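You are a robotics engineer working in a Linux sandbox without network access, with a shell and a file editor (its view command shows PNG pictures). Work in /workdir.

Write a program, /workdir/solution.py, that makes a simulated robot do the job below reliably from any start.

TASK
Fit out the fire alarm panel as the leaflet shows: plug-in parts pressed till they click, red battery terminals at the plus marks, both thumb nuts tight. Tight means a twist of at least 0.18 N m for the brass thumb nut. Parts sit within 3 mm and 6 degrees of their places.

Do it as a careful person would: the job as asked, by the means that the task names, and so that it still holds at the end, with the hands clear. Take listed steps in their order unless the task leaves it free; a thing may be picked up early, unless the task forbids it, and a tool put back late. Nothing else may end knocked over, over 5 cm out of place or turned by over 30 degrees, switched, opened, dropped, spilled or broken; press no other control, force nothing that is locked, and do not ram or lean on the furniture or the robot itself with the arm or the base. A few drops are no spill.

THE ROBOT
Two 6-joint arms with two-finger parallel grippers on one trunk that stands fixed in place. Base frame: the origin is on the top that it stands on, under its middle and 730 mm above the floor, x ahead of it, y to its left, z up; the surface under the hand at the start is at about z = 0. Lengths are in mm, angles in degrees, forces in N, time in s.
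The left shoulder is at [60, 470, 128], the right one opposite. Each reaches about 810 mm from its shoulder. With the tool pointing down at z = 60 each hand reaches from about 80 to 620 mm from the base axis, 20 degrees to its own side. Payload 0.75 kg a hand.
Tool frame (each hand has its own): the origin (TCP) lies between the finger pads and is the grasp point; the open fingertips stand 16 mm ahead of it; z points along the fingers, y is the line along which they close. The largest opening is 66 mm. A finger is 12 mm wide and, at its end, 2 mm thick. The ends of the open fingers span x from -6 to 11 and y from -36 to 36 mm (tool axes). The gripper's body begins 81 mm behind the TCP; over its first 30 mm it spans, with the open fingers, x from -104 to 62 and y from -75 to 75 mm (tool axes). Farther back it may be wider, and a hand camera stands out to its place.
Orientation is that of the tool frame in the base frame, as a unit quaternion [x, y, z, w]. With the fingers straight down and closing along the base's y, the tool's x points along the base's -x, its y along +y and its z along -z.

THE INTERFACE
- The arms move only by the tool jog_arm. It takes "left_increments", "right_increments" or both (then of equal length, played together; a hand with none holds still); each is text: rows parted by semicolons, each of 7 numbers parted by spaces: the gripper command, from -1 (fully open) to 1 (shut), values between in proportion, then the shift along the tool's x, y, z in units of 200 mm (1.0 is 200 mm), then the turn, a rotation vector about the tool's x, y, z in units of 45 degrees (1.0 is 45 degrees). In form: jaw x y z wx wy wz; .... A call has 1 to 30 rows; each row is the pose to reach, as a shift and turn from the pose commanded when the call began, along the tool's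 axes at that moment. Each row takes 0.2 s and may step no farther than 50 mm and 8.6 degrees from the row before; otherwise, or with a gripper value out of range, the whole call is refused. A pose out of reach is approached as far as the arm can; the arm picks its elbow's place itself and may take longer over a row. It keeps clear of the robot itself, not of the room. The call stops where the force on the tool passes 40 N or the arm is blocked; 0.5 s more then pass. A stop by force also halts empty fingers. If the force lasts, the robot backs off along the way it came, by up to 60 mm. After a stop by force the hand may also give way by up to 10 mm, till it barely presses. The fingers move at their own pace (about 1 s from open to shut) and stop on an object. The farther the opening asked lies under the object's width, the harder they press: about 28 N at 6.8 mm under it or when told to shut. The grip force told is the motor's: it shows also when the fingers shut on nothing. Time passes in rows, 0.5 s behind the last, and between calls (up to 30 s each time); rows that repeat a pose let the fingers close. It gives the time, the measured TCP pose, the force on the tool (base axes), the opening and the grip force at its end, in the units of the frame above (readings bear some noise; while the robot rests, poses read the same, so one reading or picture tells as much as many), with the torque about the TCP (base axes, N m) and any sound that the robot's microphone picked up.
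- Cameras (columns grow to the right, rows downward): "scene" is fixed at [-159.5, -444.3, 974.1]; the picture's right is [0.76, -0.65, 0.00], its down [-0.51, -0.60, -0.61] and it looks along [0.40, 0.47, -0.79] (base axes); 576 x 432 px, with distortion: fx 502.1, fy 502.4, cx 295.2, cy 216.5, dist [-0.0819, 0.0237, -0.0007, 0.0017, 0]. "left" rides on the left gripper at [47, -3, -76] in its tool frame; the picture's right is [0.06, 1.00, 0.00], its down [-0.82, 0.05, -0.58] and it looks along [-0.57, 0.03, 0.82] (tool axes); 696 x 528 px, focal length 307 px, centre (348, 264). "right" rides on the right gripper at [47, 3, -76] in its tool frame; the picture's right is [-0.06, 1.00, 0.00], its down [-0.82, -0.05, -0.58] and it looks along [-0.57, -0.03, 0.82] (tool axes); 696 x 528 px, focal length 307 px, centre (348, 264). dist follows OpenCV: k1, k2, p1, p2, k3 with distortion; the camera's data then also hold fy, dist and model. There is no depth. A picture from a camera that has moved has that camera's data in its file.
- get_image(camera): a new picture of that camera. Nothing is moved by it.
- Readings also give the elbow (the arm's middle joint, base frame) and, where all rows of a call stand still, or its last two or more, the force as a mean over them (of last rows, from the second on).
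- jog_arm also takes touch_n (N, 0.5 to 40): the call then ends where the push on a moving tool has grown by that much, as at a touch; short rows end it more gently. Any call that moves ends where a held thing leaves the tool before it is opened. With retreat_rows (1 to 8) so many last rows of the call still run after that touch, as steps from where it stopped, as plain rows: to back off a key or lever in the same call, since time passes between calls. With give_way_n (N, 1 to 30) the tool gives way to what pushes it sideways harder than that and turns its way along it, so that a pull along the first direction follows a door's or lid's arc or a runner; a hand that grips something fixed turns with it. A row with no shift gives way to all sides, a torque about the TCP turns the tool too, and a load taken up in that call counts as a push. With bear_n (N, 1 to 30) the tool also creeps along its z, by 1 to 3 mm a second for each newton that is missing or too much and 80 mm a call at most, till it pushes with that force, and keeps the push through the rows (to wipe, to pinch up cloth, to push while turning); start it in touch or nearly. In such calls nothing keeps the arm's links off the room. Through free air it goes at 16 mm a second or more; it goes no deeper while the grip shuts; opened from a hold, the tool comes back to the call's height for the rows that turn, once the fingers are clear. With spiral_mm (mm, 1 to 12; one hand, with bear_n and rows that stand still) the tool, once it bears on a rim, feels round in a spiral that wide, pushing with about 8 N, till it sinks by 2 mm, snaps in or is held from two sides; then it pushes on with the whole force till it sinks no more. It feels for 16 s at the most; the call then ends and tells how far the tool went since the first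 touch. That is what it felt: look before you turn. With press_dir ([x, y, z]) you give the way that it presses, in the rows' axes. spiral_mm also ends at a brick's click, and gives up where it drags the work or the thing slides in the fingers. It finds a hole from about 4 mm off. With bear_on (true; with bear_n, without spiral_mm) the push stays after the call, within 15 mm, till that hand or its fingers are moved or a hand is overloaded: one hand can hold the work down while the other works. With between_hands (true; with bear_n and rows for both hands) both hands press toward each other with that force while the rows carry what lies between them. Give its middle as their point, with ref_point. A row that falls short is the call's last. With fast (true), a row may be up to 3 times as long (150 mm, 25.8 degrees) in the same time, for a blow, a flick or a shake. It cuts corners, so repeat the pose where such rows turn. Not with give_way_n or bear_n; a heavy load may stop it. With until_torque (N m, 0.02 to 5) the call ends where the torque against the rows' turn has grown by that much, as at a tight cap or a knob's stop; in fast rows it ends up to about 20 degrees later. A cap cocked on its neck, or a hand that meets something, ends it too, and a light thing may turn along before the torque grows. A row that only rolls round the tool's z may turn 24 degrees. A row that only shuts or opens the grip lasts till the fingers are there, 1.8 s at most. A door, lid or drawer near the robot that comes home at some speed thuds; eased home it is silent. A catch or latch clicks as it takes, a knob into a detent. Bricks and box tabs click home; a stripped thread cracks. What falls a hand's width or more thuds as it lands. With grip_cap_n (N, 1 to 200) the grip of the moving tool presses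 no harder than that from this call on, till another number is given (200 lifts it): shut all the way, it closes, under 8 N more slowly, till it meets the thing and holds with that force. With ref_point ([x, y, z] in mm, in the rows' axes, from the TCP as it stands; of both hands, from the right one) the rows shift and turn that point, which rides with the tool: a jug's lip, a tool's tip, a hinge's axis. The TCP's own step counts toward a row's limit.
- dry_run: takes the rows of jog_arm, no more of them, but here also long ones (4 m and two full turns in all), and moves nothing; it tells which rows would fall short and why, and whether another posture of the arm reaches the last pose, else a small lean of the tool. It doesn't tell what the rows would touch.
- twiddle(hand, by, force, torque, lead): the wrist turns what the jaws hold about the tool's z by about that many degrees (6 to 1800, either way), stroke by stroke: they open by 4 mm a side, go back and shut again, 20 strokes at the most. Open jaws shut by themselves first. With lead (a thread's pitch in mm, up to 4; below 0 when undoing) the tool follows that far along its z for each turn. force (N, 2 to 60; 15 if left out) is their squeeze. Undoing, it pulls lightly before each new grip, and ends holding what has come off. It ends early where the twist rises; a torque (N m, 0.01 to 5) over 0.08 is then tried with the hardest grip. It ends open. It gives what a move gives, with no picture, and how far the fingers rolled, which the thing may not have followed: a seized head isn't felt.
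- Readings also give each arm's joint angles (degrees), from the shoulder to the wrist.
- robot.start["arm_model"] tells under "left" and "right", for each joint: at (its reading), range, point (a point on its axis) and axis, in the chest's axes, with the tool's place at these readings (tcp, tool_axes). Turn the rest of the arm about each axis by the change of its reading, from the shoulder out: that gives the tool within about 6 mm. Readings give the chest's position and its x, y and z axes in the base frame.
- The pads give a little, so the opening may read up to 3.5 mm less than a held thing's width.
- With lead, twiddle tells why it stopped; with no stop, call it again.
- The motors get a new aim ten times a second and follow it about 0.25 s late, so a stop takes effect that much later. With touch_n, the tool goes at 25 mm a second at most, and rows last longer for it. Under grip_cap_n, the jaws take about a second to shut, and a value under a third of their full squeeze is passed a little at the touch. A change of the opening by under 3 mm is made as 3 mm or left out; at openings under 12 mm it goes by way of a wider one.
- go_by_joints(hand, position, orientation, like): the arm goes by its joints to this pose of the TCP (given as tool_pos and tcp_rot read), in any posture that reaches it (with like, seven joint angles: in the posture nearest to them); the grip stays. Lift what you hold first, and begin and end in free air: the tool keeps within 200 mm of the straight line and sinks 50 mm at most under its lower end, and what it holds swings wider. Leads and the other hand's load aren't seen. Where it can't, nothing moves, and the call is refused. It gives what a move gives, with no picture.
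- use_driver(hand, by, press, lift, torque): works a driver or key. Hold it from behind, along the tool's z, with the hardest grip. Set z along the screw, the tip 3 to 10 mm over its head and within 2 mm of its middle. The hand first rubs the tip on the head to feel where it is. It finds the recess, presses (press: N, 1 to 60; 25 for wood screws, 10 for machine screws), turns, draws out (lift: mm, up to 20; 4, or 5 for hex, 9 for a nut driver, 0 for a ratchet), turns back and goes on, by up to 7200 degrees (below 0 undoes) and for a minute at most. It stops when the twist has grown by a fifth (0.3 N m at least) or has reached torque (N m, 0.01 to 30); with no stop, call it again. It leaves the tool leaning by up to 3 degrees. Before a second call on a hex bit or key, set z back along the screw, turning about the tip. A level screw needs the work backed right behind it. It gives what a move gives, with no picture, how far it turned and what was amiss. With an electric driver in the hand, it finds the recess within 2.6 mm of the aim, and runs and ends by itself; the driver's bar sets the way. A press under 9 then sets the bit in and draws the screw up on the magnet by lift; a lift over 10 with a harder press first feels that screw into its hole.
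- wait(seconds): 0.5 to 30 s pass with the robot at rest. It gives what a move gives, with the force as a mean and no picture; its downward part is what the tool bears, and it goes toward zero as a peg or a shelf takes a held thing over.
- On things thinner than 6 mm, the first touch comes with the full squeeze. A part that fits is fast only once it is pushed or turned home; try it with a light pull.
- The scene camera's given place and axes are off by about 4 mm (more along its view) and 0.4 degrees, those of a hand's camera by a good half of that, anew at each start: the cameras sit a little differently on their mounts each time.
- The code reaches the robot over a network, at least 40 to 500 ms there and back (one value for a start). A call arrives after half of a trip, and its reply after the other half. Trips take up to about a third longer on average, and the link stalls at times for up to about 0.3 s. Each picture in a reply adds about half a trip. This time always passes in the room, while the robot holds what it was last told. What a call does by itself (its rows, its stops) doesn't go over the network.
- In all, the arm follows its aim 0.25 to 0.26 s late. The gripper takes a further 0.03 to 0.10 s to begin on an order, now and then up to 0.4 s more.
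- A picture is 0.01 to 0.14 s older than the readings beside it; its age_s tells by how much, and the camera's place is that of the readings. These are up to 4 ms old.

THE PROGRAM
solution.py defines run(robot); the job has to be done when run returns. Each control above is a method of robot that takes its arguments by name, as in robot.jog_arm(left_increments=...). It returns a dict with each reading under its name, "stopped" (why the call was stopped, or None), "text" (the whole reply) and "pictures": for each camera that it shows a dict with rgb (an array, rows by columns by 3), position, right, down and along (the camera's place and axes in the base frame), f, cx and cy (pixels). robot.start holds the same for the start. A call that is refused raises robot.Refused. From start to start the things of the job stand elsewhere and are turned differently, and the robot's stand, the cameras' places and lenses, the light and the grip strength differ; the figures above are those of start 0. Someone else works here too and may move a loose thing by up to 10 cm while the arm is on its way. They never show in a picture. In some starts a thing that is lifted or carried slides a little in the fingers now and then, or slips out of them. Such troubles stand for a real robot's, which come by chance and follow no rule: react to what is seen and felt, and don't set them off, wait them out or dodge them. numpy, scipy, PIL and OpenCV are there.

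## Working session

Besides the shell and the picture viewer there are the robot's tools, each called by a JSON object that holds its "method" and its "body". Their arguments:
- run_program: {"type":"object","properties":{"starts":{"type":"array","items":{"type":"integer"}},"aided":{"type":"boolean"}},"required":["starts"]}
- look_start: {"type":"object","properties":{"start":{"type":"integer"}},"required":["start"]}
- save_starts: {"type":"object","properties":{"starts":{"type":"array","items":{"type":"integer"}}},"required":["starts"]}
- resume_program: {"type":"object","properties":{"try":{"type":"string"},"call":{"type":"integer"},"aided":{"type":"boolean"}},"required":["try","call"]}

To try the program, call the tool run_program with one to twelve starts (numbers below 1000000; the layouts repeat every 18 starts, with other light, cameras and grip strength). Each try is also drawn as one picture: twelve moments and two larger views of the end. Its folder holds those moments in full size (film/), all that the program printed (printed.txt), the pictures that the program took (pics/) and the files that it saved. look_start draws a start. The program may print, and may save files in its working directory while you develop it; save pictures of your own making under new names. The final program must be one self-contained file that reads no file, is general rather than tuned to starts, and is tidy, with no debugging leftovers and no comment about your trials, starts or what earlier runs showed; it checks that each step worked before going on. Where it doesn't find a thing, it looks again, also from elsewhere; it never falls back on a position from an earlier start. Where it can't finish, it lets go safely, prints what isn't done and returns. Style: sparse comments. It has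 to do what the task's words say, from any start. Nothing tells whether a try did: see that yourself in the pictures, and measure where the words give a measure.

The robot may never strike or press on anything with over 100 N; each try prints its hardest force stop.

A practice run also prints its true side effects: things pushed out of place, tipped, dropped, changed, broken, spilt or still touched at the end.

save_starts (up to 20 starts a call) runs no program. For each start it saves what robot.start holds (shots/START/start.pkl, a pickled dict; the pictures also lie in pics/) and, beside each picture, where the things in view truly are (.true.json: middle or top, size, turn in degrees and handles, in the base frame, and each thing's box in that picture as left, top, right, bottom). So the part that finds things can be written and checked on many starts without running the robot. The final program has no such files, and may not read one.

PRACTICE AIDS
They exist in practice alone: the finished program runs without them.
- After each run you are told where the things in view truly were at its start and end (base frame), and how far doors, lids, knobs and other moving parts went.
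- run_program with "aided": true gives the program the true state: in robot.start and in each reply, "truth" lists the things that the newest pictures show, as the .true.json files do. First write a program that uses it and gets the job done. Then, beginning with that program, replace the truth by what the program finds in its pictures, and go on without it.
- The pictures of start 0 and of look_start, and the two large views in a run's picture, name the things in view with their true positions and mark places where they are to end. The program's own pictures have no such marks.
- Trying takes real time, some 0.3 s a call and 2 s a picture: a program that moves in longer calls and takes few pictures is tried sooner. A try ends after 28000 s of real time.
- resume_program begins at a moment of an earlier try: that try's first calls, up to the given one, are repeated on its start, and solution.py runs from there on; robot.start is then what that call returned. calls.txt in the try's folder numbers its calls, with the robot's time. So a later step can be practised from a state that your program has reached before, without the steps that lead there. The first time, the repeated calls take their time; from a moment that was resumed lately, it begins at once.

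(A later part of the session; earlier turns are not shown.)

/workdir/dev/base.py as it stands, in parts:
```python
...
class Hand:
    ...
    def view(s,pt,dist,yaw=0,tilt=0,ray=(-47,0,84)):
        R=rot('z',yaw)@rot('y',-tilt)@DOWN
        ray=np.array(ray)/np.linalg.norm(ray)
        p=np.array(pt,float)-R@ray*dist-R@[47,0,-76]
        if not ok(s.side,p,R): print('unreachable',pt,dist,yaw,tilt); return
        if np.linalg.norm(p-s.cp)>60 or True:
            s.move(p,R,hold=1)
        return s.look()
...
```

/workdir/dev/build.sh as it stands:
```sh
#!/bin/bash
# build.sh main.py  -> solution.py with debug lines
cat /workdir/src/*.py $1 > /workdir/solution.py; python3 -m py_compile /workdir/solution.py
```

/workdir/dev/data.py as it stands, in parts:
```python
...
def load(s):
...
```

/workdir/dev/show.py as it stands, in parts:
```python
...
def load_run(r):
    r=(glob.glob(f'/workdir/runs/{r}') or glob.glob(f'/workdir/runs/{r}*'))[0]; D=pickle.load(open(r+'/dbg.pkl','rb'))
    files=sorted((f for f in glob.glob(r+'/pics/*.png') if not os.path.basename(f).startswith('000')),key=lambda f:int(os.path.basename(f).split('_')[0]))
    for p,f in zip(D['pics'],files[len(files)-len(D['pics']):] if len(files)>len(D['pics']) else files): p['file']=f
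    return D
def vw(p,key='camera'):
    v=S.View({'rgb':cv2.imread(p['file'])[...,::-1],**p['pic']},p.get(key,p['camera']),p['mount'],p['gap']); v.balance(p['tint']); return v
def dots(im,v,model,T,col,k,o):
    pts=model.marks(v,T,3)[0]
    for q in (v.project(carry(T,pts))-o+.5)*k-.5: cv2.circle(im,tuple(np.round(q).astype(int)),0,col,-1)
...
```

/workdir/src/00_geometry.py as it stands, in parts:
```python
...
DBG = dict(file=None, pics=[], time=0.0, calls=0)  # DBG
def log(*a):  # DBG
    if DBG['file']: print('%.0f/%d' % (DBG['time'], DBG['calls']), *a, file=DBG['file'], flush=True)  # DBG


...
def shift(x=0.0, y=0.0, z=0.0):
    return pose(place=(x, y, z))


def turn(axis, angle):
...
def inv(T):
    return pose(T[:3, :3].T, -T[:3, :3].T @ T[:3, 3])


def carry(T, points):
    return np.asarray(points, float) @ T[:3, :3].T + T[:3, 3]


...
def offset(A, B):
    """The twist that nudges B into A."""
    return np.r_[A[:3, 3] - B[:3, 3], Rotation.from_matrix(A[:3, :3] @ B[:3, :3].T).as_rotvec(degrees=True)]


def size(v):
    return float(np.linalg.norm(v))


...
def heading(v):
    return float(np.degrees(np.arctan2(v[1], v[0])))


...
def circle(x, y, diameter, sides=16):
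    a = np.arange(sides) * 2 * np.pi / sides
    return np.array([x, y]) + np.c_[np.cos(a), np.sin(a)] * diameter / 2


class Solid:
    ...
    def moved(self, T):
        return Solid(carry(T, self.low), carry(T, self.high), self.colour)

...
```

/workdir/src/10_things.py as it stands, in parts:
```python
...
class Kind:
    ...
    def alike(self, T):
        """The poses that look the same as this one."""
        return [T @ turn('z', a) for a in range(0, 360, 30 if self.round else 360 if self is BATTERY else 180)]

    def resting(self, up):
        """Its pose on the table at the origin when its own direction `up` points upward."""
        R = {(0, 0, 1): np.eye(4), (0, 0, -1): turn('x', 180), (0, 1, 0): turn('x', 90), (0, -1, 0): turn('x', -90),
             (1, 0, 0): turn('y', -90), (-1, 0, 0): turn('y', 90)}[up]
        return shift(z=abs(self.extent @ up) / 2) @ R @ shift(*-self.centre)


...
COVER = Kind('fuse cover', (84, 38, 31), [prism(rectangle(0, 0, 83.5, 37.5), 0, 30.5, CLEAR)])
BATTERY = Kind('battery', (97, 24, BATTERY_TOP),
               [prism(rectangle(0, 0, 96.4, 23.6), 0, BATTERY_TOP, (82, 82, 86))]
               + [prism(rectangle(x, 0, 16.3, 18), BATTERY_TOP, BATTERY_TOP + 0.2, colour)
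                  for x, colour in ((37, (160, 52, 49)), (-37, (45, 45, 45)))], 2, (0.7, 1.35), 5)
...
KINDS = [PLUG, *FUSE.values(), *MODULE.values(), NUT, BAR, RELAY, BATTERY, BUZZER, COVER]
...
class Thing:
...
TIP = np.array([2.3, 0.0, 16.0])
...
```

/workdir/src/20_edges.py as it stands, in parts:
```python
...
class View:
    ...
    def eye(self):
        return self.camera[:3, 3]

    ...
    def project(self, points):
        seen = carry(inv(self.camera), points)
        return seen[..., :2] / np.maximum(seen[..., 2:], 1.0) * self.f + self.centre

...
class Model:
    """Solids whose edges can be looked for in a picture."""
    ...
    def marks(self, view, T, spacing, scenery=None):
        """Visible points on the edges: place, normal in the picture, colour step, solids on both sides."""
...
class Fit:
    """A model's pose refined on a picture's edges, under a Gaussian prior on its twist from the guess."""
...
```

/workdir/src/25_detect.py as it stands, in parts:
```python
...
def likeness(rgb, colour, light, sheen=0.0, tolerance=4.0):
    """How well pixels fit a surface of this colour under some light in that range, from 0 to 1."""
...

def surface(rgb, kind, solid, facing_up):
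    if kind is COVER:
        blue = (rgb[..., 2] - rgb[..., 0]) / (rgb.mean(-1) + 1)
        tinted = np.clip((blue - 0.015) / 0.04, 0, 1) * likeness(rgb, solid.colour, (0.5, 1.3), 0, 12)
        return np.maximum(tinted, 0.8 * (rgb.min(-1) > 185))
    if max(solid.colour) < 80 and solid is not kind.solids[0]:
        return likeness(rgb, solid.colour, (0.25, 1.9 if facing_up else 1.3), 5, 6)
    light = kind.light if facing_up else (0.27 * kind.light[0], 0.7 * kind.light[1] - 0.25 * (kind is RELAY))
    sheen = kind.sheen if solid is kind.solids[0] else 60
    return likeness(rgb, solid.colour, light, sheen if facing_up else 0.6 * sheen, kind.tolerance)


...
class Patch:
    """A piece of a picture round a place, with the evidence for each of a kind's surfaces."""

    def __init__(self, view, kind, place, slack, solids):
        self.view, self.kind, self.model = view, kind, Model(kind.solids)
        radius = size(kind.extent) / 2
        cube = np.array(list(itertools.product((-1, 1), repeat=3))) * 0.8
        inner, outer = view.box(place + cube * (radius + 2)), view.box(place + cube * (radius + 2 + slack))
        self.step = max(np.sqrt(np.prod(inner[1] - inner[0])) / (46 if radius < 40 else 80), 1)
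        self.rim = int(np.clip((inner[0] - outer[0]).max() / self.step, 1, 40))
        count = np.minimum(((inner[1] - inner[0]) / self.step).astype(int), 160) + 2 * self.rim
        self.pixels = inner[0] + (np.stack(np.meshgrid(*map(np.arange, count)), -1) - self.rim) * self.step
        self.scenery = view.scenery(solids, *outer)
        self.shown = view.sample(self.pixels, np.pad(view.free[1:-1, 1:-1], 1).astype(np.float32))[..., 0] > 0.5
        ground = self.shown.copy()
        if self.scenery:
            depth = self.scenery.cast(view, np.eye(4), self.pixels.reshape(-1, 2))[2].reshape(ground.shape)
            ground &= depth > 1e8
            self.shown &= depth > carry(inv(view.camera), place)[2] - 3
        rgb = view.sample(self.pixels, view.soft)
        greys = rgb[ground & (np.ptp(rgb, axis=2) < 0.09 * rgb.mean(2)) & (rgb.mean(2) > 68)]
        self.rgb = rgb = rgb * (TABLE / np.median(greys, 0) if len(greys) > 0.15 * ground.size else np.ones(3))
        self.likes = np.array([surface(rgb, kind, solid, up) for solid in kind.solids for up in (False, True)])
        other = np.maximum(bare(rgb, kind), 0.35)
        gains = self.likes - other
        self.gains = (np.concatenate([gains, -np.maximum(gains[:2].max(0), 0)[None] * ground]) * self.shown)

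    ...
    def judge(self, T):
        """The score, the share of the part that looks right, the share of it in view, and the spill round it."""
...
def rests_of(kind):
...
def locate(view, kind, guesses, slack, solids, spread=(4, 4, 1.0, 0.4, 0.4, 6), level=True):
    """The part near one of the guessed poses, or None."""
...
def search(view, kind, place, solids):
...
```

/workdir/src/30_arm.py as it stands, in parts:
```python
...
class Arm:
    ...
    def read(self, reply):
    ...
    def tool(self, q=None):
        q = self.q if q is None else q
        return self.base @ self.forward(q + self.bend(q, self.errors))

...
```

View /tmp/m.png

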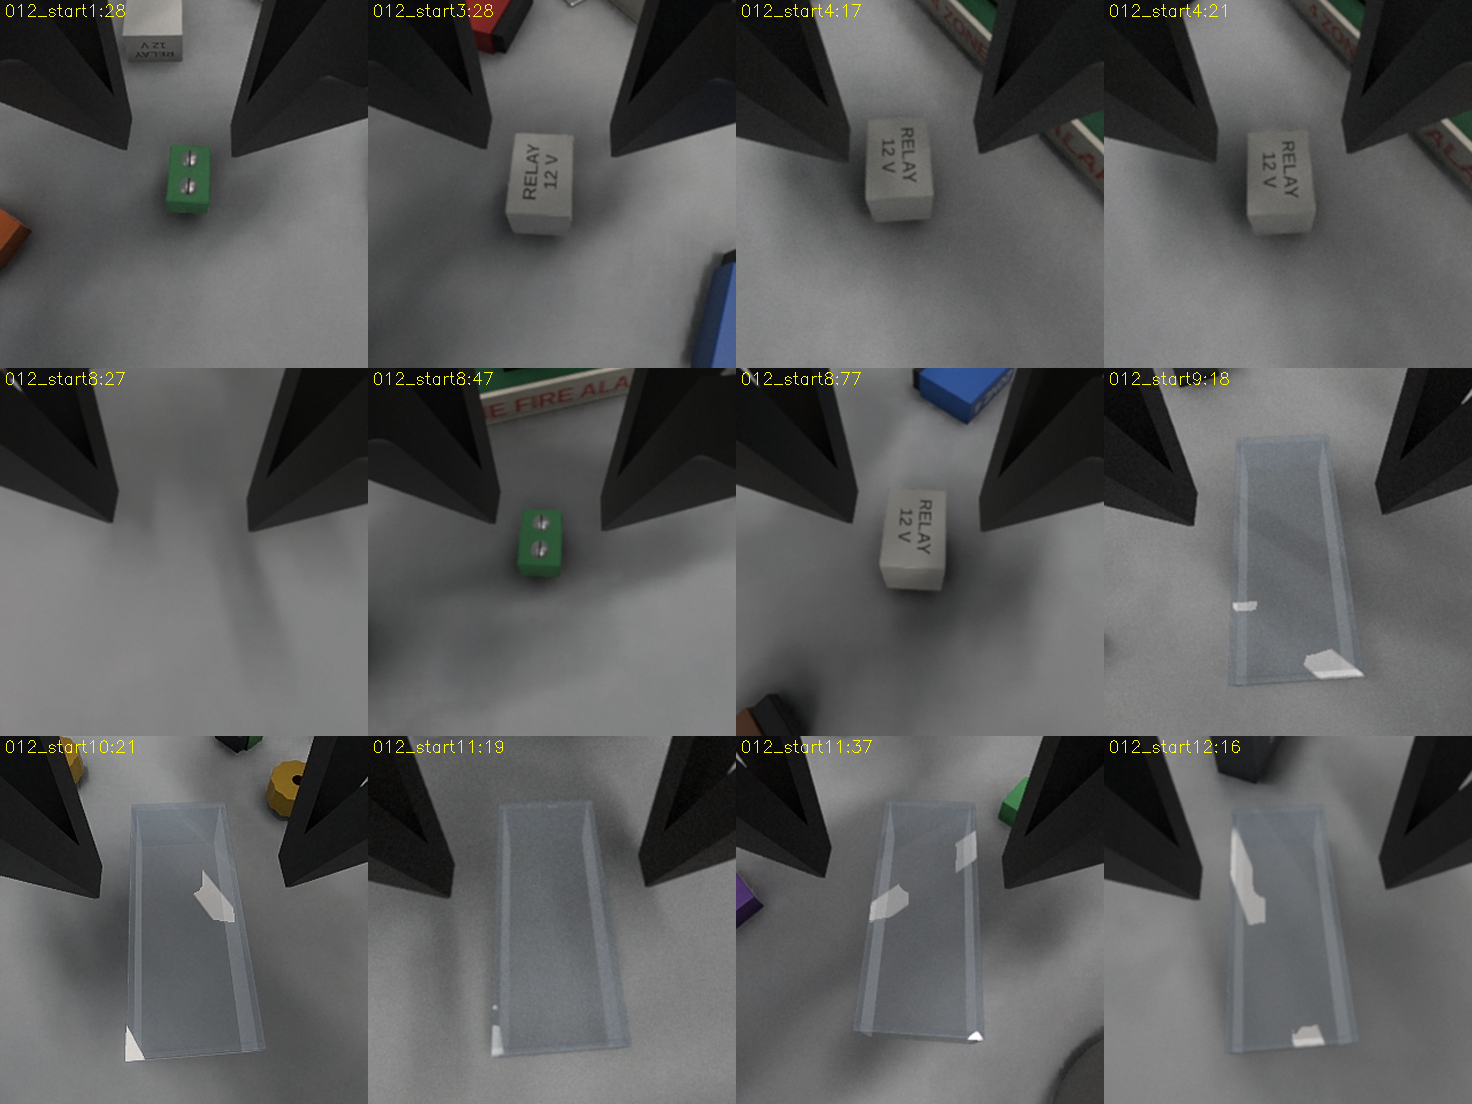

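```bash
cd /workdir; cat > src/27_held.py <<'E'
def any_edge(points, steps, sides):
    return np.ones(len(points), bool), np.zeros(len(points), bool)


def by_outline(view, kind, expected, pivot, axis, angles, slides, spread, scenery=None):
    """Turns and slides a part in the pivot's frame till it lies on edges; returns its pose and how sure that is.

    Close to the hand a part is in its shadow, so edges of either sign count.
    """
    points, normals, _, _ = Model(kind.solids).marks(view, expected, 4, scenery)
    if len(points) < 20:
        return expected, 0.0
    soft = cv2.GaussianBlur(np.sqrt(view.image + 10), (0, 0), 1.1)
    slopes = np.concatenate([cv2.Sobel(soft, -1, 1, 0), cv2.Sobel(soft, -1, 0, 1)], 2)
    local, slides, found = carry(inv(pivot) @ expected, points), np.array(list(itertools.product(*slides))), []
    for angle in angles:
        places = carry(pivot, carry(turn(axis, angle), local) + slides[:, None])
        cell = np.clip(np.round(view.project(places)).astype(int), 0, [view.width - 1, view.height - 1])
        slope = slopes[cell[..., 1], cell[..., 0]]
        across = np.linalg.norm(slope[..., :3] * normals[:, :1] + slope[..., 3:] * normals[:, 1:], axis=2)
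        along = np.linalg.norm(slope[..., :3] * normals[:, 1:] - slope[..., 3:] * normals[:, :1], axis=2)
        scores = np.clip((across - along) / 1.2, 0, 1).mean(1)
        scores -= 0.08 * np.minimum(np.hypot(np.linalg.norm(slides / [3, 3, 5], axis=1), angle / 6), 1.5)
        found.append((scores.max(), angle, slides[scores.argmax()]))
    score, angle, slide = max(found, key=lambda item: item[0])
    start = shift(*slide) @ turn(axis, angle) @ inv(pivot) @ expected
    axes = np.kron(np.eye(2), pivot[:3, :3])
    fit = Fit(Model([solid.moved(start) for solid in kind.solids]), view, pivot, axes @ np.diag(np.square(spread)) @ axes.T,
              (3, 2, 2), 3, scenery, any_edge)
    DBG['held'] = (score, angle, slide, fit.share)  # DBG
    return fit.pose @ start, fit.share * min(1, score / 0.5)


def in_fingers(view, kind, expected):
    """How a part sits in the hand, and how sure that is."""
    T, sure = by_outline(view, kind, view.tool @ expected, view.tool @ shift(*(TIP - [0, 0, 6])), 'y', np.arange(-21, 22, 3),
                         (np.arange(-8, 8.1, 0.5), (-0.6, 0, 0.6), np.arange(-9, 9.1, 0.75)), (1.5, 0.4, 1.5, 0.5, 1.5, 0.5))
    return inv(view.tool) @ T, sure


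def confirm(view, kind, expected, solids):
    """A part close under the hand, if it stands about as expected, or None."""
    centre, run = carry(expected, kind.centre), np.arange(-8, 8.1, 0.6)
    patch = Patch(view, kind, centre, 9, solids, shade=0.5)
    angles = [0] if kind.round and abs(expected[2, 2]) > 0.9 else np.arange(-4, 5) * min(3, 150 / kind.extent[0])
    T, sure = by_outline(view, kind, expected, shift(*centre), 'z', angles, (run, run, [0]), (1.5, 1.5, 1, 0.4, 0.4, 2), patch.scenery)
    right = Patch(view, kind, carry(T, kind.centre), 1, solids, shade=0.5).judge(T)[1]
    DBG['conf'] = (sure, DBG.get('held', [0])[0], right, T)  # DBG
    return Thing(kind, T) if sure > 0.6 and right > 0.45 else None

E
python3 - <<'E'
import re
p='/workdir/src/25_detect.py'; s=open(p).read()
s=s.replace("def surface(rgb, kind, solid, facing_up):","def surface(rgb, kind, solid, facing_up, shade=1.0):")
s=s.replace("return likeness(rgb, solid.colour, light, sheen if","return likeness(rgb, solid.colour, (shade * light[0], light[1]), sheen if")
s=s.replace("def __init__(self, view, kind, place, slack, solids):","def __init__(self, view, kind, place, slack, solids, shade=1.0):")
s=s.replace("surface(rgb, kind, solid, up) for solid in kind.solids for up","surface(rgb, kind, solid, up, shade) for solid in kind.solids for up")
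open(p,'w').write(s)
E
dev/build.sh dev/main_lab.py
cat > dev/t_hover.py <<'E'
import sys,re,time; sys.path.insert(0,'/workdir/dev')
from show import *
def hovers(r):
    D=load_run(r); out=[]
    for l in open(f'/workdir/runs/{r}/log.txt'):
        m=re.search(r'PLAN (.*) (left|right) cost \S+ \S+ \S+ \[(.*?)\] \((.*?)\)',l)
        if m: kind=[k for k in KINDS if k.name==m.group(1)][0]; c=np.array(m.group(3).split(),float); up=eval(m.group(4))
        m=re.search(r'hover (\d+)',l)
        if m: out.append((D['pics'][int(m.group(1))],int(m.group(1)),kind,c,up,'None' not in l))
    return out
if __name__=='__main__':
  ims=[]; rng=np.random.default_rng(0)
  for r in sys.argv[1:]:
    for p,i,kind,c,up,ok in hovers(r):
        v=vw(p); y=heading(v.tool[:3,1]); res=[]
        for a in (0,90,180,270):
            G=shift(*c[:2])@turn('z',y+a)@kind.resting(up); t0=time.time(); s=confirm(v,kind,G,[]); res.append((DBG['conf'][1]*DBG['conf'][2],DBG['conf'],G,s,a,time.time()-t0))
        res.sort(key=lambda x:-x[0]); _,cf,G,s,a,t=res[0]; L=locate(v,kind,[G],10,[])
        others=[x for x in res[1:] if x[3] and not (up[2] and kind is not BATTERY and (kind.round or (x[4]-a)%180==0))]
        far=[confirm(v,kind,shift(*d,0)@G,[]) for d in circle(0,0,32,4)]
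        print(r[4:],i,kind.name[:12],up,'was',ok,'now',bool(s),np.array(cf[:3]),'vs loc',L and offset(cf[3],L.pose)[[0,1,2,5]].round(1),'WRONG'*len(others),'FAR'*sum(map(bool,far)),'%.1fs'%t,flush=True)
E
export OMP_NUM_THREADS=1 OPENBLAS_NUM_THREADS=1; (python3 dev/t_hover.py 012_start{1,3,4,9,11,0} > /tmp/h1.txt 2>&1 &  python3 dev/t_hover.py 012_start{8,10,12,2,5,7} > /tmp/h2.txt 2>&1; wait); cat /tmp/h1.txt /tmp/h2.txt | sed 's/  */ /g' | grep -E "was False|now False|WRONG|FAR|Error" | cut -c6-; wc -l /tmp/h?.txt
```

```text
1 16 terminal plu (0, 1, 0) was True now True [0.98 0.91 0.95] vs loc [ 0.2 -0. -0.6 -0. ] WRONGWRONG 0.2s
1 26 terminal plu (0, 1, 0) was True now True [0.96 0.89 0.95] vs loc [ 0.1 -0.1 -0.2 0.2] WRONG 0.2s
1 28 terminal plu (0, 0, 1) was False now True [0.86 0.89 0.86] vs loc None 0.2s
1 31 terminal plu (0, 0, 1) was False now True [0.86 0.91 0.85] vs loc None 0.2s
1 33 terminal plu (0, 0, 1) was False now True [0.87 0.86 0.86] vs loc None 0.2s
1 35 terminal plu (0, 0, 1) was False now True [0.87 0.87 0.85] vs loc None 0.2s
1 38 terminal plu (0, 0, 1) was False now True [0.89 0.89 0.86] vs loc None 0.2s
1 46 terminal plu (0, 0, 1) was False now True [0.85 0.89 0.86] vs loc [ 0.1 0. -0.3 -0.1] 0.2s
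1 48 terminal plu (0, 0, 1) was False now True [0.9 0.91 0.85] vs loc None 0.2s
1 50 terminal plu (0, 0, 1) was False now True [0.85 0.84 0.85] vs loc None 0.2s
1 51 brown fuse (0, 1, 0) was True now True [0.9 0.95 0.97] vs loc [-0.5 -0.1 1.3 -0.2] WRONG 0.2s
1 53 brown fuse (0, 1, 0) was True now True [0.86 0.95 0.97] vs loc [ 0. -0. 0. -0.] WRONG 0.2s
1 57 brown fuse (0, 1, 0) was True now True [0.85 0.93 0.98] vs loc [ 0. -0. 0. 0.] WRONG 0.1s
1 59 brown fuse (0, 0, 1) was True now True [0.99 0.97 0.81] vs loc [-0.3 0.1 0.7 0.1] FAR 0.1s
1 65 orange fuse (0, 1, 0) was True now True [0.97 0.95 0.95] vs loc [-0.1 0.1 -0.4 0. ] WRONG 0.2s
3 18 buzzer (0, 1, 0) was True now True [0.86 0.9 0.97] vs loc [-0.1 0. -0.1 0.2] WRONGWRONG 0.1s
3 26 relay (0, 1, 0) was True now True [0.94 0.8 0.99] vs loc [-0. -0. -0. 0.] WRONG 0.2s
3 28 relay (0, 0, 1) was False now True [0.96 0.87 0.99] vs loc None FAR 0.2s
3 29 relay (0, 0, 1) was False now True [0.91 0.94 0.99] vs loc None 0.2s
3 31 relay (0, 0, 1) was False now True [0.98 0.95 0.99] vs loc None 0.2s
3 33 relay (0, 0, 1) was True now True [0.97 0.93 0.99] vs loc None FAR 0.2s
3 42 blue zone mo (0, 1, 0) was True now True [0.94 0.94 0.98] vs loc [ 0.1 -0.1 -0.1 0.1] WRONG FAR 0.4s
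3 44 blue zone mo (0, 1, 0) was True now True [0.98 0.88 0.98] vs loc [-0. -0. 0. 0.] WRONG FAR 0.4s
3 66 blue zone mo (0, 0, 1) was True now True [0.89 0.94 0.78] vs loc [-0.1 0.1 1.4 0. ] FAR 0.2s
3 74 blue zone mo (0, 0, 1) was True now True [0.86 0.93 0.78] vs loc [-0.1 0.1 1.3 0. ] FAR 0.2s
4 13 relay (0, 1, 0) was True now True [0.97 0.9 0.99] vs loc [-0. -0. 0.1 0. ] WRONGWRONGWRONG 0.3s
4 15 relay (0, 1, 0) was True now True [0.93 0.87 0.68] vs loc [-0.1 0.1 0.1 -0.1] WRONGWRONG 0.3s
4 17 relay (0, 0, 1) was False now True [0.88 0.81 0.99] vs loc None WRONGWRONG 0.2s
4 19 relay (0, 0, 1) was False now True [0.85 0.86 0.99] vs loc None WRONGWRONG FAR 0.2s
4 21 relay (0, 0, 1) was False now True [0.89 0.91 0.99] vs loc None WRONGWRONG 0.2s
4 23 relay (0, 0, 1) was False now True [0.88 0.8 0.98] vs loc None WRONGWRONG 0.2s
4 25 relay (0, 0, 1) was True now True [0.88 0.93 0.99] vs loc [0.3 0.2 0. 0.1] WRONGWRONG 0.2s
4 33 relay (0, 1, 0) was True now True [0.96 0.94 1. ] vs loc [-0. 0. 0. 0.] WRONGWRONGWRONG 0.3s
4 35 relay (0, 1, 0) was True now True [0.97 0.8 0.98] vs loc [ 0. -0. 0. -0.] WRONGWRONGWRONG 0.2s
4 37 relay (0, 0, 1) was True now True [0.97 0.82 0.97] vs loc [ 0.3 -0. 0.1 0.2] FAR 0.2s
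4 45 blue zone mo (0, 1, 0) was True now True [0.99 0.95 0.97] vs loc [ 0.1 0. -0.1 0.2] WRONG FAR 0.3s
4 63 green zone m (0, 1, 0) was True now True [0.89 0.96 0.99] vs loc [ 0. -0.1 0.2 -0. ] WRONG 0.2s
4 84 green zone m (0, 0, 1) was True now True [0.95 0.94 0.79] vs loc [-0.1 0.1 0.5 0.1] FAR 0.1s
9 18 fuse cover (0, 0, 1) was False now True [0.92 0.67 0.47] vs loc None 0.2s
9 20 fuse cover (0, 0, 1) was False now True [0.92 0.64 0.57] vs loc None 0.2s
9 22 fuse cover (0, 0, 1) was False now False [0.94 0.7 0.44] vs loc None 0.2s
9 24 fuse cover (0, 0, 1) was False now True [0.92 0.66 0.52] vs loc None 0.2s
9 26 fuse cover (0, 0, 1) was False now False [0.9 0.63 0.41] vs loc None 0.2s
9 28 fuse cover (0, 0, 1) was False now True [0.91 0.68 0.51] vs loc None 0.3s
9 30 fuse cover (0, 0, 1) was False now True [0.93 0.6 0.52] vs loc None 0.3s
9 32 fuse cover (0, 0, 1) was False now True [0.93 0.65 0.49] vs loc None 0.3s
9 34 fuse cover (0, 0, 1) was False now True [0.91 0.67 0.53] vs loc None 0.3s
9 36 fuse cover (0, 0, 1) was False now True [0.94 0.66 0.48] vs loc None 0.3s
9 37 battery (0, 0, 1) was True now True [0.99 0.9 0.94] vs loc [-0.1 -0.2 0.3 -0. ] WRONG FAR 0.5s
9 47 battery (0, 0, 1) was True now True [1. 0.91 0.95] vs loc [-0.1 -0.1 0.2 -0. ] WRONG FAR 0.4s
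9 58 battery (0, 0, 1) was True now True [0.99 0.9 0.94] vs loc [-0.1 -0.1 0.3 -0. ] WRONG FARFAR 0.6s
9 66 battery (0, 0, 1) was True now True [0.99 0.88 0.94] vs loc [-0.1 -0.1 0.3 -0. ] WRONG FAR 0.4s
9 73 battery (0, 0, 1) was True now True [0.92 0.91 0.92] vs loc [-0. 0.1 0.1 -0. ] WRONG FAR 0.4s
9 78 clamp bar (0, 0, 1) was True now True [0.95 0.99 0.94] vs loc [-0.4 0.3 0.1 0. ] FARFAR 0.3s
9 81 thumb nut (0, 0, 1) was False now True [0.86 0.92 0.95] vs loc None FAR 0.0s
11 17 fuse cover (0, 0, 1) was False now False [0.1 0.14 0.03] vs loc None 0.2s
11 19 fuse cover (0, 0, 1) was False now False [0.92 0.77 0.31] vs loc None FAR 0.3s
11 29 fuse cover (0, 0, 1) was False now False [0.92 0.77 0.32] vs loc None 0.3s
11 31 fuse cover (0, 0, 1) was False now False [0.89 0.76 0.37] vs loc None FAR 0.3s
11 33 fuse cover (0, 0, 1) was False now False [0.93 0.76 0.38] vs loc None 0.4s
11 35 fuse cover (0, 0, 1) was True now False [0.92 0.8 0.34] vs loc [ 4.3 -0.7 3.8 0.3] FAR 0.3s
11 37 fuse cover (0, 0, 1) was False now True [0.95 0.8 0.53] vs loc None 0.3s
11 40 fuse cover (0, 0, 1) was False now True [0.93 0.76 0.53] vs loc None 0.2s
11 43 fuse cover (0, 0, 1) was False now True [0.93 0.82 0.46] vs loc None 0.3s
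11 46 fuse cover (0, 0, 1) was False now True [0.89 0.76 0.51] vs loc None 0.3s
11 47 battery (0, 0, 1) was True now True [0.88 0.87 0.89] vs loc [ 0.3 0.2 -0.1 -0.1] WRONG FAR 0.4s
11 56 battery (0, 0, 1) was True now True [0.99 0.9 0.93] vs loc [ 0.1 -0.1 0.1 0. ] WRONG FARFAR 0.4s
11 64 clamp bar (0, 0, 1) was True now True [0.98 0.93 0.95] vs loc [-0.5 0.1 0.2 -0. ] FARFAR 0.4s
0 15 brown fuse (0, 1, 0) was True now True [0.84 0.9 0.98] vs loc [ 0. -0. 0.1 -0.1] WRONG 0.2s
0 23 orange fuse (0, 1, 0) was True now True [0.92 0.92 0.94] vs loc [-0.3 -0.1 -0.9 0.2] WRONGWRONGWRONG 0.2s
0 25 orange fuse (0, 1, 0) was True now True [0.73 0.93 0.85] vs loc [-0.3 -0.4 -1.3 0. ] WRONGWRONG 0.2s
0 26 orange fuse (0, 1, 0) was True now True [0.76 0.93 0.86] vs loc [-0.4 -0.5 -1.5 0.3] WRONG 0.2s
0 28 orange fuse (0, 0, 1) was True now True [1. 0.95 0.8 ] vs loc [ 0.2 0. -0.5 0.1] FAR 0.1s
0 37 terminal plu (0, 1, 0) was True now True [0.97 0.82 0.96] vs loc [ 0. 0.1 -0.4 -0.1] WRONGWRONG 0.2s
0 51 relay (0, 1, 0) was True now True [0.98 0.83 1. ] vs loc [ 0. 0. -0. 0.] WRONGWRONGWRONG FAR 0.3s
0 53 relay (0, 0, 1) was True now True [0.96 0.94 0.99] vs loc [ 0.4 -0.4 -0.4 0.1] WRONGWRONG 0.2s
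8 27 orange fuse (0, 1, 0) was False now False [0.01 0.09 0. ] vs loc None 0.2s
8 29 orange fuse (0, 1, 0) was True now True [0.96 0.93 0.91] vs loc [-0.2 -0.5 -1.3 0.3] WRONG 0.1s
8 31 orange fuse (0, 0, 1) was True now True [1. 0.85 0.78] vs loc [ 0.5 -0.2 -0.8 0.4] FAR 0.1s
8 43 terminal plu (0, 1, 0) was True now True [0.95 0.89 0.92] vs loc [-0.1 0.1 0.2 -0. ] WRONG 0.2s
8 45 terminal plu (0, 1, 0) was True now True [0.96 0.9 0.94] vs loc [ 0. -0. -0.1 -0. ] WRONG 0.2s
8 47 terminal plu (0, 0, 1) was False now True [0.79 0.82 0.87] vs loc None 0.2s
8 64 buzzer (0, 1, 0) was True now True [0.9 0.79 0.97] vs loc [-0. -0.1 -0.1 -0.2] WRONG 0.2s
8 75 relay (0, 1, 0) was True now True [0.91 0.86 0.99] vs loc [-0.1 -0.1 0.1 -0.1] WRONGWRONG 0.2s
8 77 relay (0, 0, 1) was False now True [0.94 0.9 0.98] vs loc None 0.2s
8 79 relay (0, 0, 1) was False now True [0.95 0.92 0.97] vs loc None 0.2s
8 81 relay (0, 0, 1) was False now True [0.96 0.88 0.98] vs loc None 0.1s
8 83 relay (0, 0, 1) was False now True [0.98 0.91 0.97] vs loc None 0.2s
8 85 relay (0, 0, 1) was False now True [0.93 0.9 0.98] vs loc None 0.2s
8 87 relay (0, 0, 1) was False now True [0.94 0.91 0.98] vs loc None 0.2s
8 89 relay (0, 0, 1) was False now True [0.96 0.9 0.97] vs loc None 0.2s
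8 91 relay (0, 0, 1) was False now True [0.96 0.89 0.98] vs loc None 0.2s
10 21 fuse cover (0, 0, 1) was False now True [0.96 0.84 0.77] vs loc [-1.4 -2.1 3.3 -0.4] FAR 0.3s
10 23 fuse cover (0, 0, 1) was False now True [0.96 0.83 0.76] vs loc None 0.3s
10 25 fuse cover (0, 0, 1) was False now True [0.96 0.85 0.75] vs loc None FAR 0.3s
10 27 fuse cover (0, 0, 1) was True now True [0.97 0.83 0.78] vs loc None FAR 0.3s
10 37 battery (0, 0, 1) was True now True [0.98 0.91 0.95] vs loc [-0.2 0.4 0.6 -0. ] WRONG FAR 0.7s
10 43 battery (0, 0, 1) was True now True [1. 0.95 0.97] vs loc [-0.3 -0.4 0.2 -0. ] WRONG FAR 0.7s
10 50 clamp bar (0, 0, 1) was True now True [0.97 0.9 0.94] vs loc [ -5.7 -10. -2.6 0.2] FARFAR 0.4s
10 60 thumb nut (0, 0, -1) was False now True [0.64 0.91 0.93] vs loc None 0.0s
12 16 fuse cover (0, 0, 1) was False now True [0.82 0.65 0.58] vs loc None 0.2s
12 18 fuse cover (0, 0, 1) was False now True [0.83 0.63 0.56] vs loc None 0.2s
12 21 fuse cover (0, 0, 1) was False now True [0.85 0.67 0.62] vs loc None 0.2s
12 24 fuse cover (0, 0, 1) was False now True [0.81 0.7 0.56] vs loc None 0.2s
12 26 fuse cover (0, 0, 1) was False now True [0.78 0.63 0.54] vs loc None 0.3s
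12 28 fuse cover (0, 0, 1) was False now True [0.85 0.68 0.55] vs loc None 0.2s
12 31 fuse cover (0, 0, 1) was False now True [0.8 0.7 0.58] vs loc None 0.2s
12 34 fuse cover (0, 0, 1) was False now True [0.78 0.64 0.57] vs loc None 0.2s
12 37 fuse cover (0, 0, 1) was False now True [0.78 0.72 0.59] vs loc None 0.2s
12 41 fuse cover (0, 0, 1) was False now True [0.83 0.64 0.57] vs loc None 0.3s
12 42 battery (0, 0, 1) was True now True [0.9 0.9 0.96] vs loc [ 0.3 0.1 -0.2 0.2] WRONG 0.5s
12 50 battery (0, 0, 1) was True now True [1. 0.93 0.96] vs loc [-0.1 0.1 0.1 0. ] WRONG FAR 0.5s
12 60 battery (0, 0, 1) was True now True [1. 0.91 0.96] vs loc [-0.1 0.1 0.2 0. ] WRONG FAR 0.6s
12 66 clamp bar (0, 0, 1) was True now True [0.95 0.97 0.94] vs loc [-0.7 -0.4 0.1 -0. ] FARFAR 0.3s
2 17 brown fuse (0, 1, 0) was True now True [0.67 0.89 0.95] vs loc [-0.6 -0.9 -2.1 0.1] WRONG 0.1s
2 28 orange fuse (0, 1, 0) was True now True [0.78 0.94 0.78] vs loc [-0.8 0. -2. -0.4] WRONG 0.1s
2 30 orange fuse (0, 0, 1) was True now True [0.99 0.94 0.82] vs loc [-0.1 0.1 0.2 0.1] WRONGWRONG 0.1s
2 40 purple fuse (0, 1, 0) was True now True [0.82 0.95 0.97] vs loc [-0. -0. 0.1 0. ] WRONG 0.2s
2 42 purple fuse (0, 0, 1) was True now True [0.82 0.85 0.78] vs loc [ 0. -0.3 -0.5 -0.5] FAR 0.2s
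2 49 buzzer (0, 1, 0) was True now True [0.93 0.9 0.92] vs loc [-0. -0.1 -0.1 -0.1] WRONGWRONG 0.2s
2 51 buzzer (0, 1, 0) was True now True [0.89 0.91 0.97] vs loc [-0.1 -0. -0.2 -0.1] WRONG 0.2s
2 61 relay (0, 1, 0) was True now True [0.91 0.91 0.94] vs loc [-0. 0.1 0.1 -0.1] WRONG 0.3s
2 63 relay (0, 1, 0) was True now True [0.95 0.92 0.98] vs loc [-0. -0. 0. -0.1] WRONGWRONG 0.2s
2 65 relay (0, 0, 1) was True now True [0.99 0.91 0.93] vs loc [ 6. -2.2 -0.2 0.1] WRONGWRONG 0.1s
5 33 blue zone mo (0, 1, 0) was True now True [0.85 0.93 0.98] vs loc [ 0. 0.1 -0.1 0. ] WRONG FAR 0.3s
5 35 blue zone mo (0, 1, 0) was True now True [1. 0.94 0.98] vs loc [ 0. -0. 0.1 -0. ] WRONG FARFAR 0.3s
5 37 blue zone mo (0, 0, 1) was True now True [0.89 0.95 0.8 ] vs loc [-0.1 0.1 1.4 0. ] FAR 0.2s
5 45 green zone m (0, 1, 0) was True now True [0.88 0.93 0.98] vs loc [ 0. 0. 0.1 -0. ] WRONG FARFARFAR 0.2s
5 47 green zone m (0, 0, 1) was True now True [0.97 0.87 0.73] vs loc [0. 0. 0.2 0. ] FAR 0.1s
5 56 yellow zone (0, 1, 0) was True now True [0.94 0.94 0.97] vs loc [-0. 0. -0. 0.1] WRONG FARFARFAR 0.3s
5 58 yellow zone (0, 1, 0) was True now True [0.94 0.92 0.97] vs loc [-0.1 -0. -0.3 0. ] WRONG FAR 0.2s
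5 60 yellow zone (0, 0, 1) was True now True [0.99 0.93 0.93] vs loc [ 0.2 -0.2 0.2 0. ] FARFAR 0.2s
5 68 red zone mod (0, 1, 0) was True now True [0.99 0.99 0.97] vs loc [ 0.1 -0.4 -1.3 -0.1] WRONG FAR 0.2s
5 70 red zone mod (0, 1, 0) was True now True [0.79 0.93 0.98] vs loc [0. 0. 0.2 0. ] WRONGWRONG 0.3s
5 72 red zone mod (0, 0, 1) was True now True [0.98 0.9 0.75] vs loc [-0. -0. 0.4 -0.1] FAR 0.1s
7 24 yellow zone (0, 1, 0) was True now True [0.99 0.99 0.98] vs loc [-0.6 -0.1 -1.7 -0.1] WRONG 0.2s
7 26 yellow zone (0, 1, 0) was True now True [1. 0.95 0.97] vs loc [-0. -0. -0.4 0. ] WRONG 0.3s
7 28 yellow zone (0, 0, 1) was True now True [1. 0.97 0.93] vs loc [ 0.1 0. -0.1 0. ] FAR 0.1s
7 37 red zone mod (0, 1, 0) was True now True [0.98 0.95 0.98] vs loc [-0. -0. 0.1 -0. ] WRONG 0.3s
7 56 purple fuse (0, 1, 0) was True now True [0.96 0.9 0.95] vs loc [-0. 0.1 0.3 0. ] WRONG 0.2s
7 69 buzzer (0, 1, 0) was True now True [0.88 0.89 0.97] vs loc [ 0.1 0.1 -0.2 -0.3] WRONG 0.2s
   93 /tmp/h1.txt
   82 /tmp/h2.txt
  175 total
```

```bash
cd /workdir; cat > /tmp/th2.py <<'E'
import sys; sys.path.insert(0,'/workdir/dev')
from t_hover import *
R=[]
for r in sys.argv[2:]:
    for p,i,kind,c,up,ok in hovers(r):
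        v=vw(p); y=heading(v.tool[:3,1]); res=[]
        for u,_ in rests_of(kind):
          for a in (0,90,180,270):
            G=shift(*c[:2])@turn('z',y+a)@kind.resting(u); DBG['held']=[0]; confirm(v,kind,G,[]); res.append((u,a,G,*DBG['conf']))
        b=max((x for x in res if x[0]==up),key=lambda x:x[4]*x[5]); far=[]
        for d in np.r_[circle(0,0,32,4),circle(0,0,50,4)]:
            confirm(v,kind,shift(*d,0)@b[2],[]); far.append((*DBG['conf'][:3],size(DBG['conf'][3][:3,3]-b[6][:3,3])))
        same=lambda x: any(size(x[6][:3,:3]-T[:3,:3])<0.5 for T in kind.alike(b[6]))
        R.append(dict(r=r,i=i,kind=kind.name,up=up,true=b[3:6],turned=[x[3:6] for x in res if x[0]==up and not same(x)],other=[x[3:6] for x in res if x[0]!=up and not same(x)],far=[f[:3] for f in far if f[3]>4]))
pickle.dump(R,open(sys.argv[1],'wb'))
E
export OMP_NUM_THREADS=1 OPENBLAS_NUM_THREADS=1; (python3 /tmp/th2.py /tmp/r1.pkl 012_start{1,3,4,9,11,0} &  python3 /tmp/th2.py /tmp/r2.pkl 012_start{8,10,12,2,5,7}; wait); cat > /tmp/th3.py <<'E'
import pickle,numpy as np,collections
np.set_printoptions(precision=2,suppress=True)
R=pickle.load(open('/tmp/r1.pkl','rb'))+pickle.load(open('/tmp/r2.pkl','rb'))
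G=collections.defaultdict(list)
for r in R:
    if r['true'][1]>0.3: G[(r['kind'].split()[-1],r['up'][2])].append(r)
for k,g in sorted(G.items()):
    t=np.array([r['true'] for r in g]); s=''
    for w in ('turned','other','far'):
        a=np.array([max(r[w],key=lambda x:x[0]*x[1]*min(1,x[2]/0.6)) for r in g if r[w]])
        if len(a): p=a[:,0]*a[:,1]; s+=' | %s p max %.2f med %.2f right %.2f'%(w,p.max(),np.median(p),a[p.argmax(),2])
    print(k,len(g),'true p min %.2f med %.2f right min %.2f'%((t[:,0]*t[:,1]).min(),np.median(t[:,0]*t[:,1]),t[:,2].min()),s)
E
python3 /tmp/th3.py
```

```text
('bar', 1) 4 true p min 0.87 med 0.92 right min 0.94  | turned p max 0.03 med 0.00 right 0.18 | other p max 0.32 med 0.26 right 0.96 | far p max 0.82 med 0.71 right 0.96
('battery', 1) 12 true p min 0.76 med 0.89 right min 0.89  | turned p max 0.95 med 0.89 right 0.74 | other p max 0.39 med 0.36 right 0.69 | far p max 0.41 med 0.37 right 0.76
('buzzer', 0) 5 true p min 0.71 med 0.78 right min 0.92  | turned p max 0.56 med 0.54 right 0.92 | other p max 0.31 med 0.27 right 0.85 | far p max 0.28 med 0.13 right 0.68
('buzzer', 1) 5 true p min 0.78 med 0.89 right min 0.92  | other p max 0.52 med 0.35 right 0.85 | far p max 0.12 med 0.10 right 0.62
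('cover', 1) 34 true p min 0.49 med 0.62 right min 0.31  | turned p max 0.01 med 0.00 right 0.19 | far p max 0.41 med 0.25 right 0.56
('fuse', 0) 14 true p min 0.59 med 0.79 right min 0.78  | turned p max 0.66 med 0.51 right 0.70 | other p max 0.62 med 0.47 right 0.78 | far p max 0.27 med 0.15 right 0.70
('fuse', 1) 10 true p min 0.70 med 0.91 right min 0.73  | turned p max 0.29 med 0.22 right 0.47 | other p max 0.51 med 0.47 right 0.69 | far p max 0.41 med 0.25 right 0.62
('module', 0) 14 true p min 0.74 med 0.89 right min 0.97  | turned p max 0.75 med 0.62 right 0.90 | other p max 0.37 med 0.22 right 0.86 | far p max 0.40 med 0.31 right 0.67
('module', 1) 15 true p min 0.80 med 0.88 right min 0.73  | turned p max 0.06 med 0.02 right 0.38 | other p max 0.61 med 0.48 right 0.80 | far p max 0.42 med 0.34 right 0.70
('nut', -1) 1 true p min 0.58 med 0.58 right min 0.93  | other p max 0.86 med 0.86 right 0.96 | far p max 0.12 med 0.12 right 0.60
('nut', 1) 9 true p min 0.76 med 0.82 right min 0.93  | other p max 0.71 med 0.65 right 0.91 | far p max 0.38 med 0.14 right 0.77
('plug', 0) 5 true p min 0.79 med 0.86 right min 0.92  | turned p max 0.62 med 0.55 right 0.79 | other p max 0.45 med 0.41 right 0.73 | far p max 0.23 med 0.14 right 0.60
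('plug', 1) 15 true p min 0.65 med 0.77 right min 0.85  | turned p max 0.27 med 0.19 right 0.70 | other p max 0.51 med 0.47 right 0.62 | far p max 0.28 med 0.15 right 0.53
('relay', 0) 10 true p min 0.74 med 0.82 right min 0.68  | turned p max 0.66 med 0.56 right 0.65 | other p max 0.49 med 0.42 right 0.69 | far p max 0.36 med 0.18 right 0.88
('relay', 1) 20 true p min 0.71 med 0.85 right min 0.93  | turned p max 0.49 med 0.28 right 0.95 | other p max 0.53 med 0.49 right 0.80 | far p max 0.36 med 0.22 right 0.97
```

```bash
cd /workdir; python3 - <<'E'
p='/workdir/src/27_held.py'; s=open(p).read()
s=s.replace("""    for angle in angles:
""","""    weights = 1 / ((normals @ normals.T) ** 4).sum(1)
    for angle in angles:
""")
s=s.replace("np.clip((across - along) / 1.2, 0, 1).mean(1)","np.clip((across - along) / 1.2, 0, 1) @ weights / weights.sum()")
s=s.replace("fit.share * min(1, score / 0.5)","fit.share * score")
s=s.replace("DBG['conf'] = (sure, DBG.get('held', [0])[0], right, T)","DBG['conf'] = (sure, 1, right, T)")
s=s.replace("if sure > 0.6 and right > 0.45 else None","if sure > 0.55 and right > 0.55 or kind is COVER and sure > 0.42 else None")
open(p,'w').write(s)
E
dev/build.sh dev/main_lab.py; sed -i 's/key=lambda x:x\[4\]\*x\[5\]/key=lambda x:x[3]*x[5]/' /tmp/th2.py; sed -i "s/r\['true'\]\[1\]>0.3/r['true'][0]>0.15/" /tmp/th3.py
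export OMP_NUM_THREADS=1 OPENBLAS_NUM_THREADS=1; (python3 /tmp/th2.py /tmp/r1.pkl 012_start{1,3,4,9,11,0} &  python3 /tmp/th2.py /tmp/r2.pkl 012_start{8,10,12,2,5,7}; wait); python3 /tmp/th3.py
cat > /tmp/v.py <<'E'
import sys; sys.path.insert(0,'/workdir/dev')
from t_hover import *
ims=[]
for a in sys.argv[1:]:
    r,i=a.split(':'); p,i,kind,c,up,ok=[h for h in hovers(r) if h[1]==int(i)][0]; v=vw(p); y=heading(v.tool[:3,1]); res=[]
    for b in (0,90,180,270):
        G=shift(*c[:2])@turn('z',y+b)@kind.resting(up); confirm(v,kind,G,[]); res.append((DBG['conf'][0]*DBG['conf'][2],G,DBG['conf']))
    _,G,cf=max(res,key=lambda x:x[0]); L=locate(v,kind,[G],10,[]); x0,y0,x1,y1=188,0,508,360; k=1.55
    im=cv2.resize(np.clip(v.image[y0:y1,x0:x1,::-1]*1.3,0,255).astype(np.uint8),None,fx=k,fy=k,interpolation=cv2.INTER_CUBIC); m=Model(kind.solids)
    dots(im,v,m,cf[3],(255,0,255),k,np.array([x0,y0])); dots(im,v,m,DBG['last'][5],(255,255,0),k,np.array([x0,y0]))
    im=np.ascontiguousarray(im[::-1,::-1]); cv2.putText(im,a+' %.2f'%cf[0],(4,16),0,.55,(0,255,255),1); ims.append(im); print(a,offset(cf[3],G))
cv2.imwrite('/tmp/m.png',np.vstack([np.hstack(ims[i:i+3]) for i in range(0,len(ims),3)]))
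E
python3 /tmp/v.py 012_start10:50 012_start2:65 012_start11:35 012_start9:26 012_start12:26 012_start2:17
```

```text
('bar', 1) 4 true p min 0.88 med 0.91 right min 0.94  | turned p max 0.05 med 0.02 right 0.18 | other p max 0.46 med 0.41 right 0.96 | far p max 0.52 med 0.48 right 0.96
('battery', 1) 12 true p min 0.78 med 0.90 right min 0.89  | turned p max 0.95 med 0.90 right 0.74 | other p max 0.41 med 0.31 right 0.76 | far p max 0.37 med 0.29 right 0.76
('buzzer', 0) 5 true p min 0.71 med 0.79 right min 0.92  | turned p max 0.56 med 0.53 right 0.92 | other p max 0.31 med 0.26 right 0.85 | far p max 0.27 med 0.15 right 0.69
('buzzer', 1) 5 true p min 0.78 med 0.89 right min 0.92  | other p max 0.52 med 0.35 right 0.85 | far p max 0.16 med 0.14 right 0.62
('cover', 1) 34 true p min 0.37 med 0.66 right min 0.31  | turned p max 0.05 med 0.03 right 0.19 | far p max 0.26 med 0.21 right 0.48
('fuse', 0) 14 true p min 0.59 med 0.79 right min 0.78  | turned p max 0.63 med 0.51 right 0.70 | other p max 0.65 med 0.50 right 0.78 | far p max 0.26 med 0.17 right 0.45
('fuse', 1) 10 true p min 0.69 med 0.91 right min 0.73  | turned p max 0.31 med 0.26 right 0.61 | other p max 0.50 med 0.45 right 0.66 | far p max 0.40 med 0.26 right 0.62
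('module', 0) 14 true p min 0.74 med 0.89 right min 0.97  | turned p max 0.74 med 0.62 right 0.90 | other p max 0.35 med 0.23 right 0.86 | far p max 0.41 med 0.25 right 0.79
('module', 1) 15 true p min 0.79 med 0.88 right min 0.73  | turned p max 0.16 med 0.06 right 0.30 | other p max 0.59 med 0.43 right 0.80 | far p max 0.37 med 0.30 right 0.89
('nut', -1) 1 true p min 0.58 med 0.58 right min 0.93  | other p max 0.86 med 0.86 right 0.96 | far p max 0.16 med 0.16 right 0.60
('nut', 1) 9 true p min 0.76 med 0.82 right min 0.93  | other p max 0.71 med 0.65 right 0.91 | far p max 0.38 med 0.18 right 0.77
('plug', 0) 5 true p min 0.81 med 0.86 right min 0.92  | turned p max 0.61 med 0.50 right 0.79 | other p max 0.46 med 0.36 right 0.73 | far p max 0.29 med 0.10 right 0.61
('plug', 1) 15 true p min 0.66 med 0.77 right min 0.85  | turned p max 0.29 med 0.22 right 0.59 | other p max 0.50 med 0.47 right 0.62 | far p max 0.26 med 0.17 right 0.53
('relay', 0) 10 true p min 0.75 med 0.81 right min 0.68  | turned p max 0.64 med 0.54 right 0.65 | other p max 0.49 med 0.44 right 0.69 | far p max 0.37 med 0.20 right 0.88
('relay', 1) 20 true p min 0.70 med 0.85 right min 0.93  | turned p max 0.51 med 0.29 right 0.95 | other p max 0.53 med 0.48 right 0.79 | far p max 0.34 med 0.24 right 0.97
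012_start10:50 [-2.33 -1.16 -1.73 -0.04 -0.02  0.62]
012_start2:65 [ 0.54 -1.13  1.08 -0.07 -0.19 -0.47]
012_start11:35 [ 0.58 -0.05  0.31  0.56 -0.1   0.3 ]
012_start9:26 [-1.98  0.73  1.05  0.05 -0.04 -0.91]
012_start12:26 [ 1.02  3.41 -0.58 -0.    0.    0.36]
012_start2:17 [ 0.59  0.24  0.4  -0.19 -0.03 -0.22]
```

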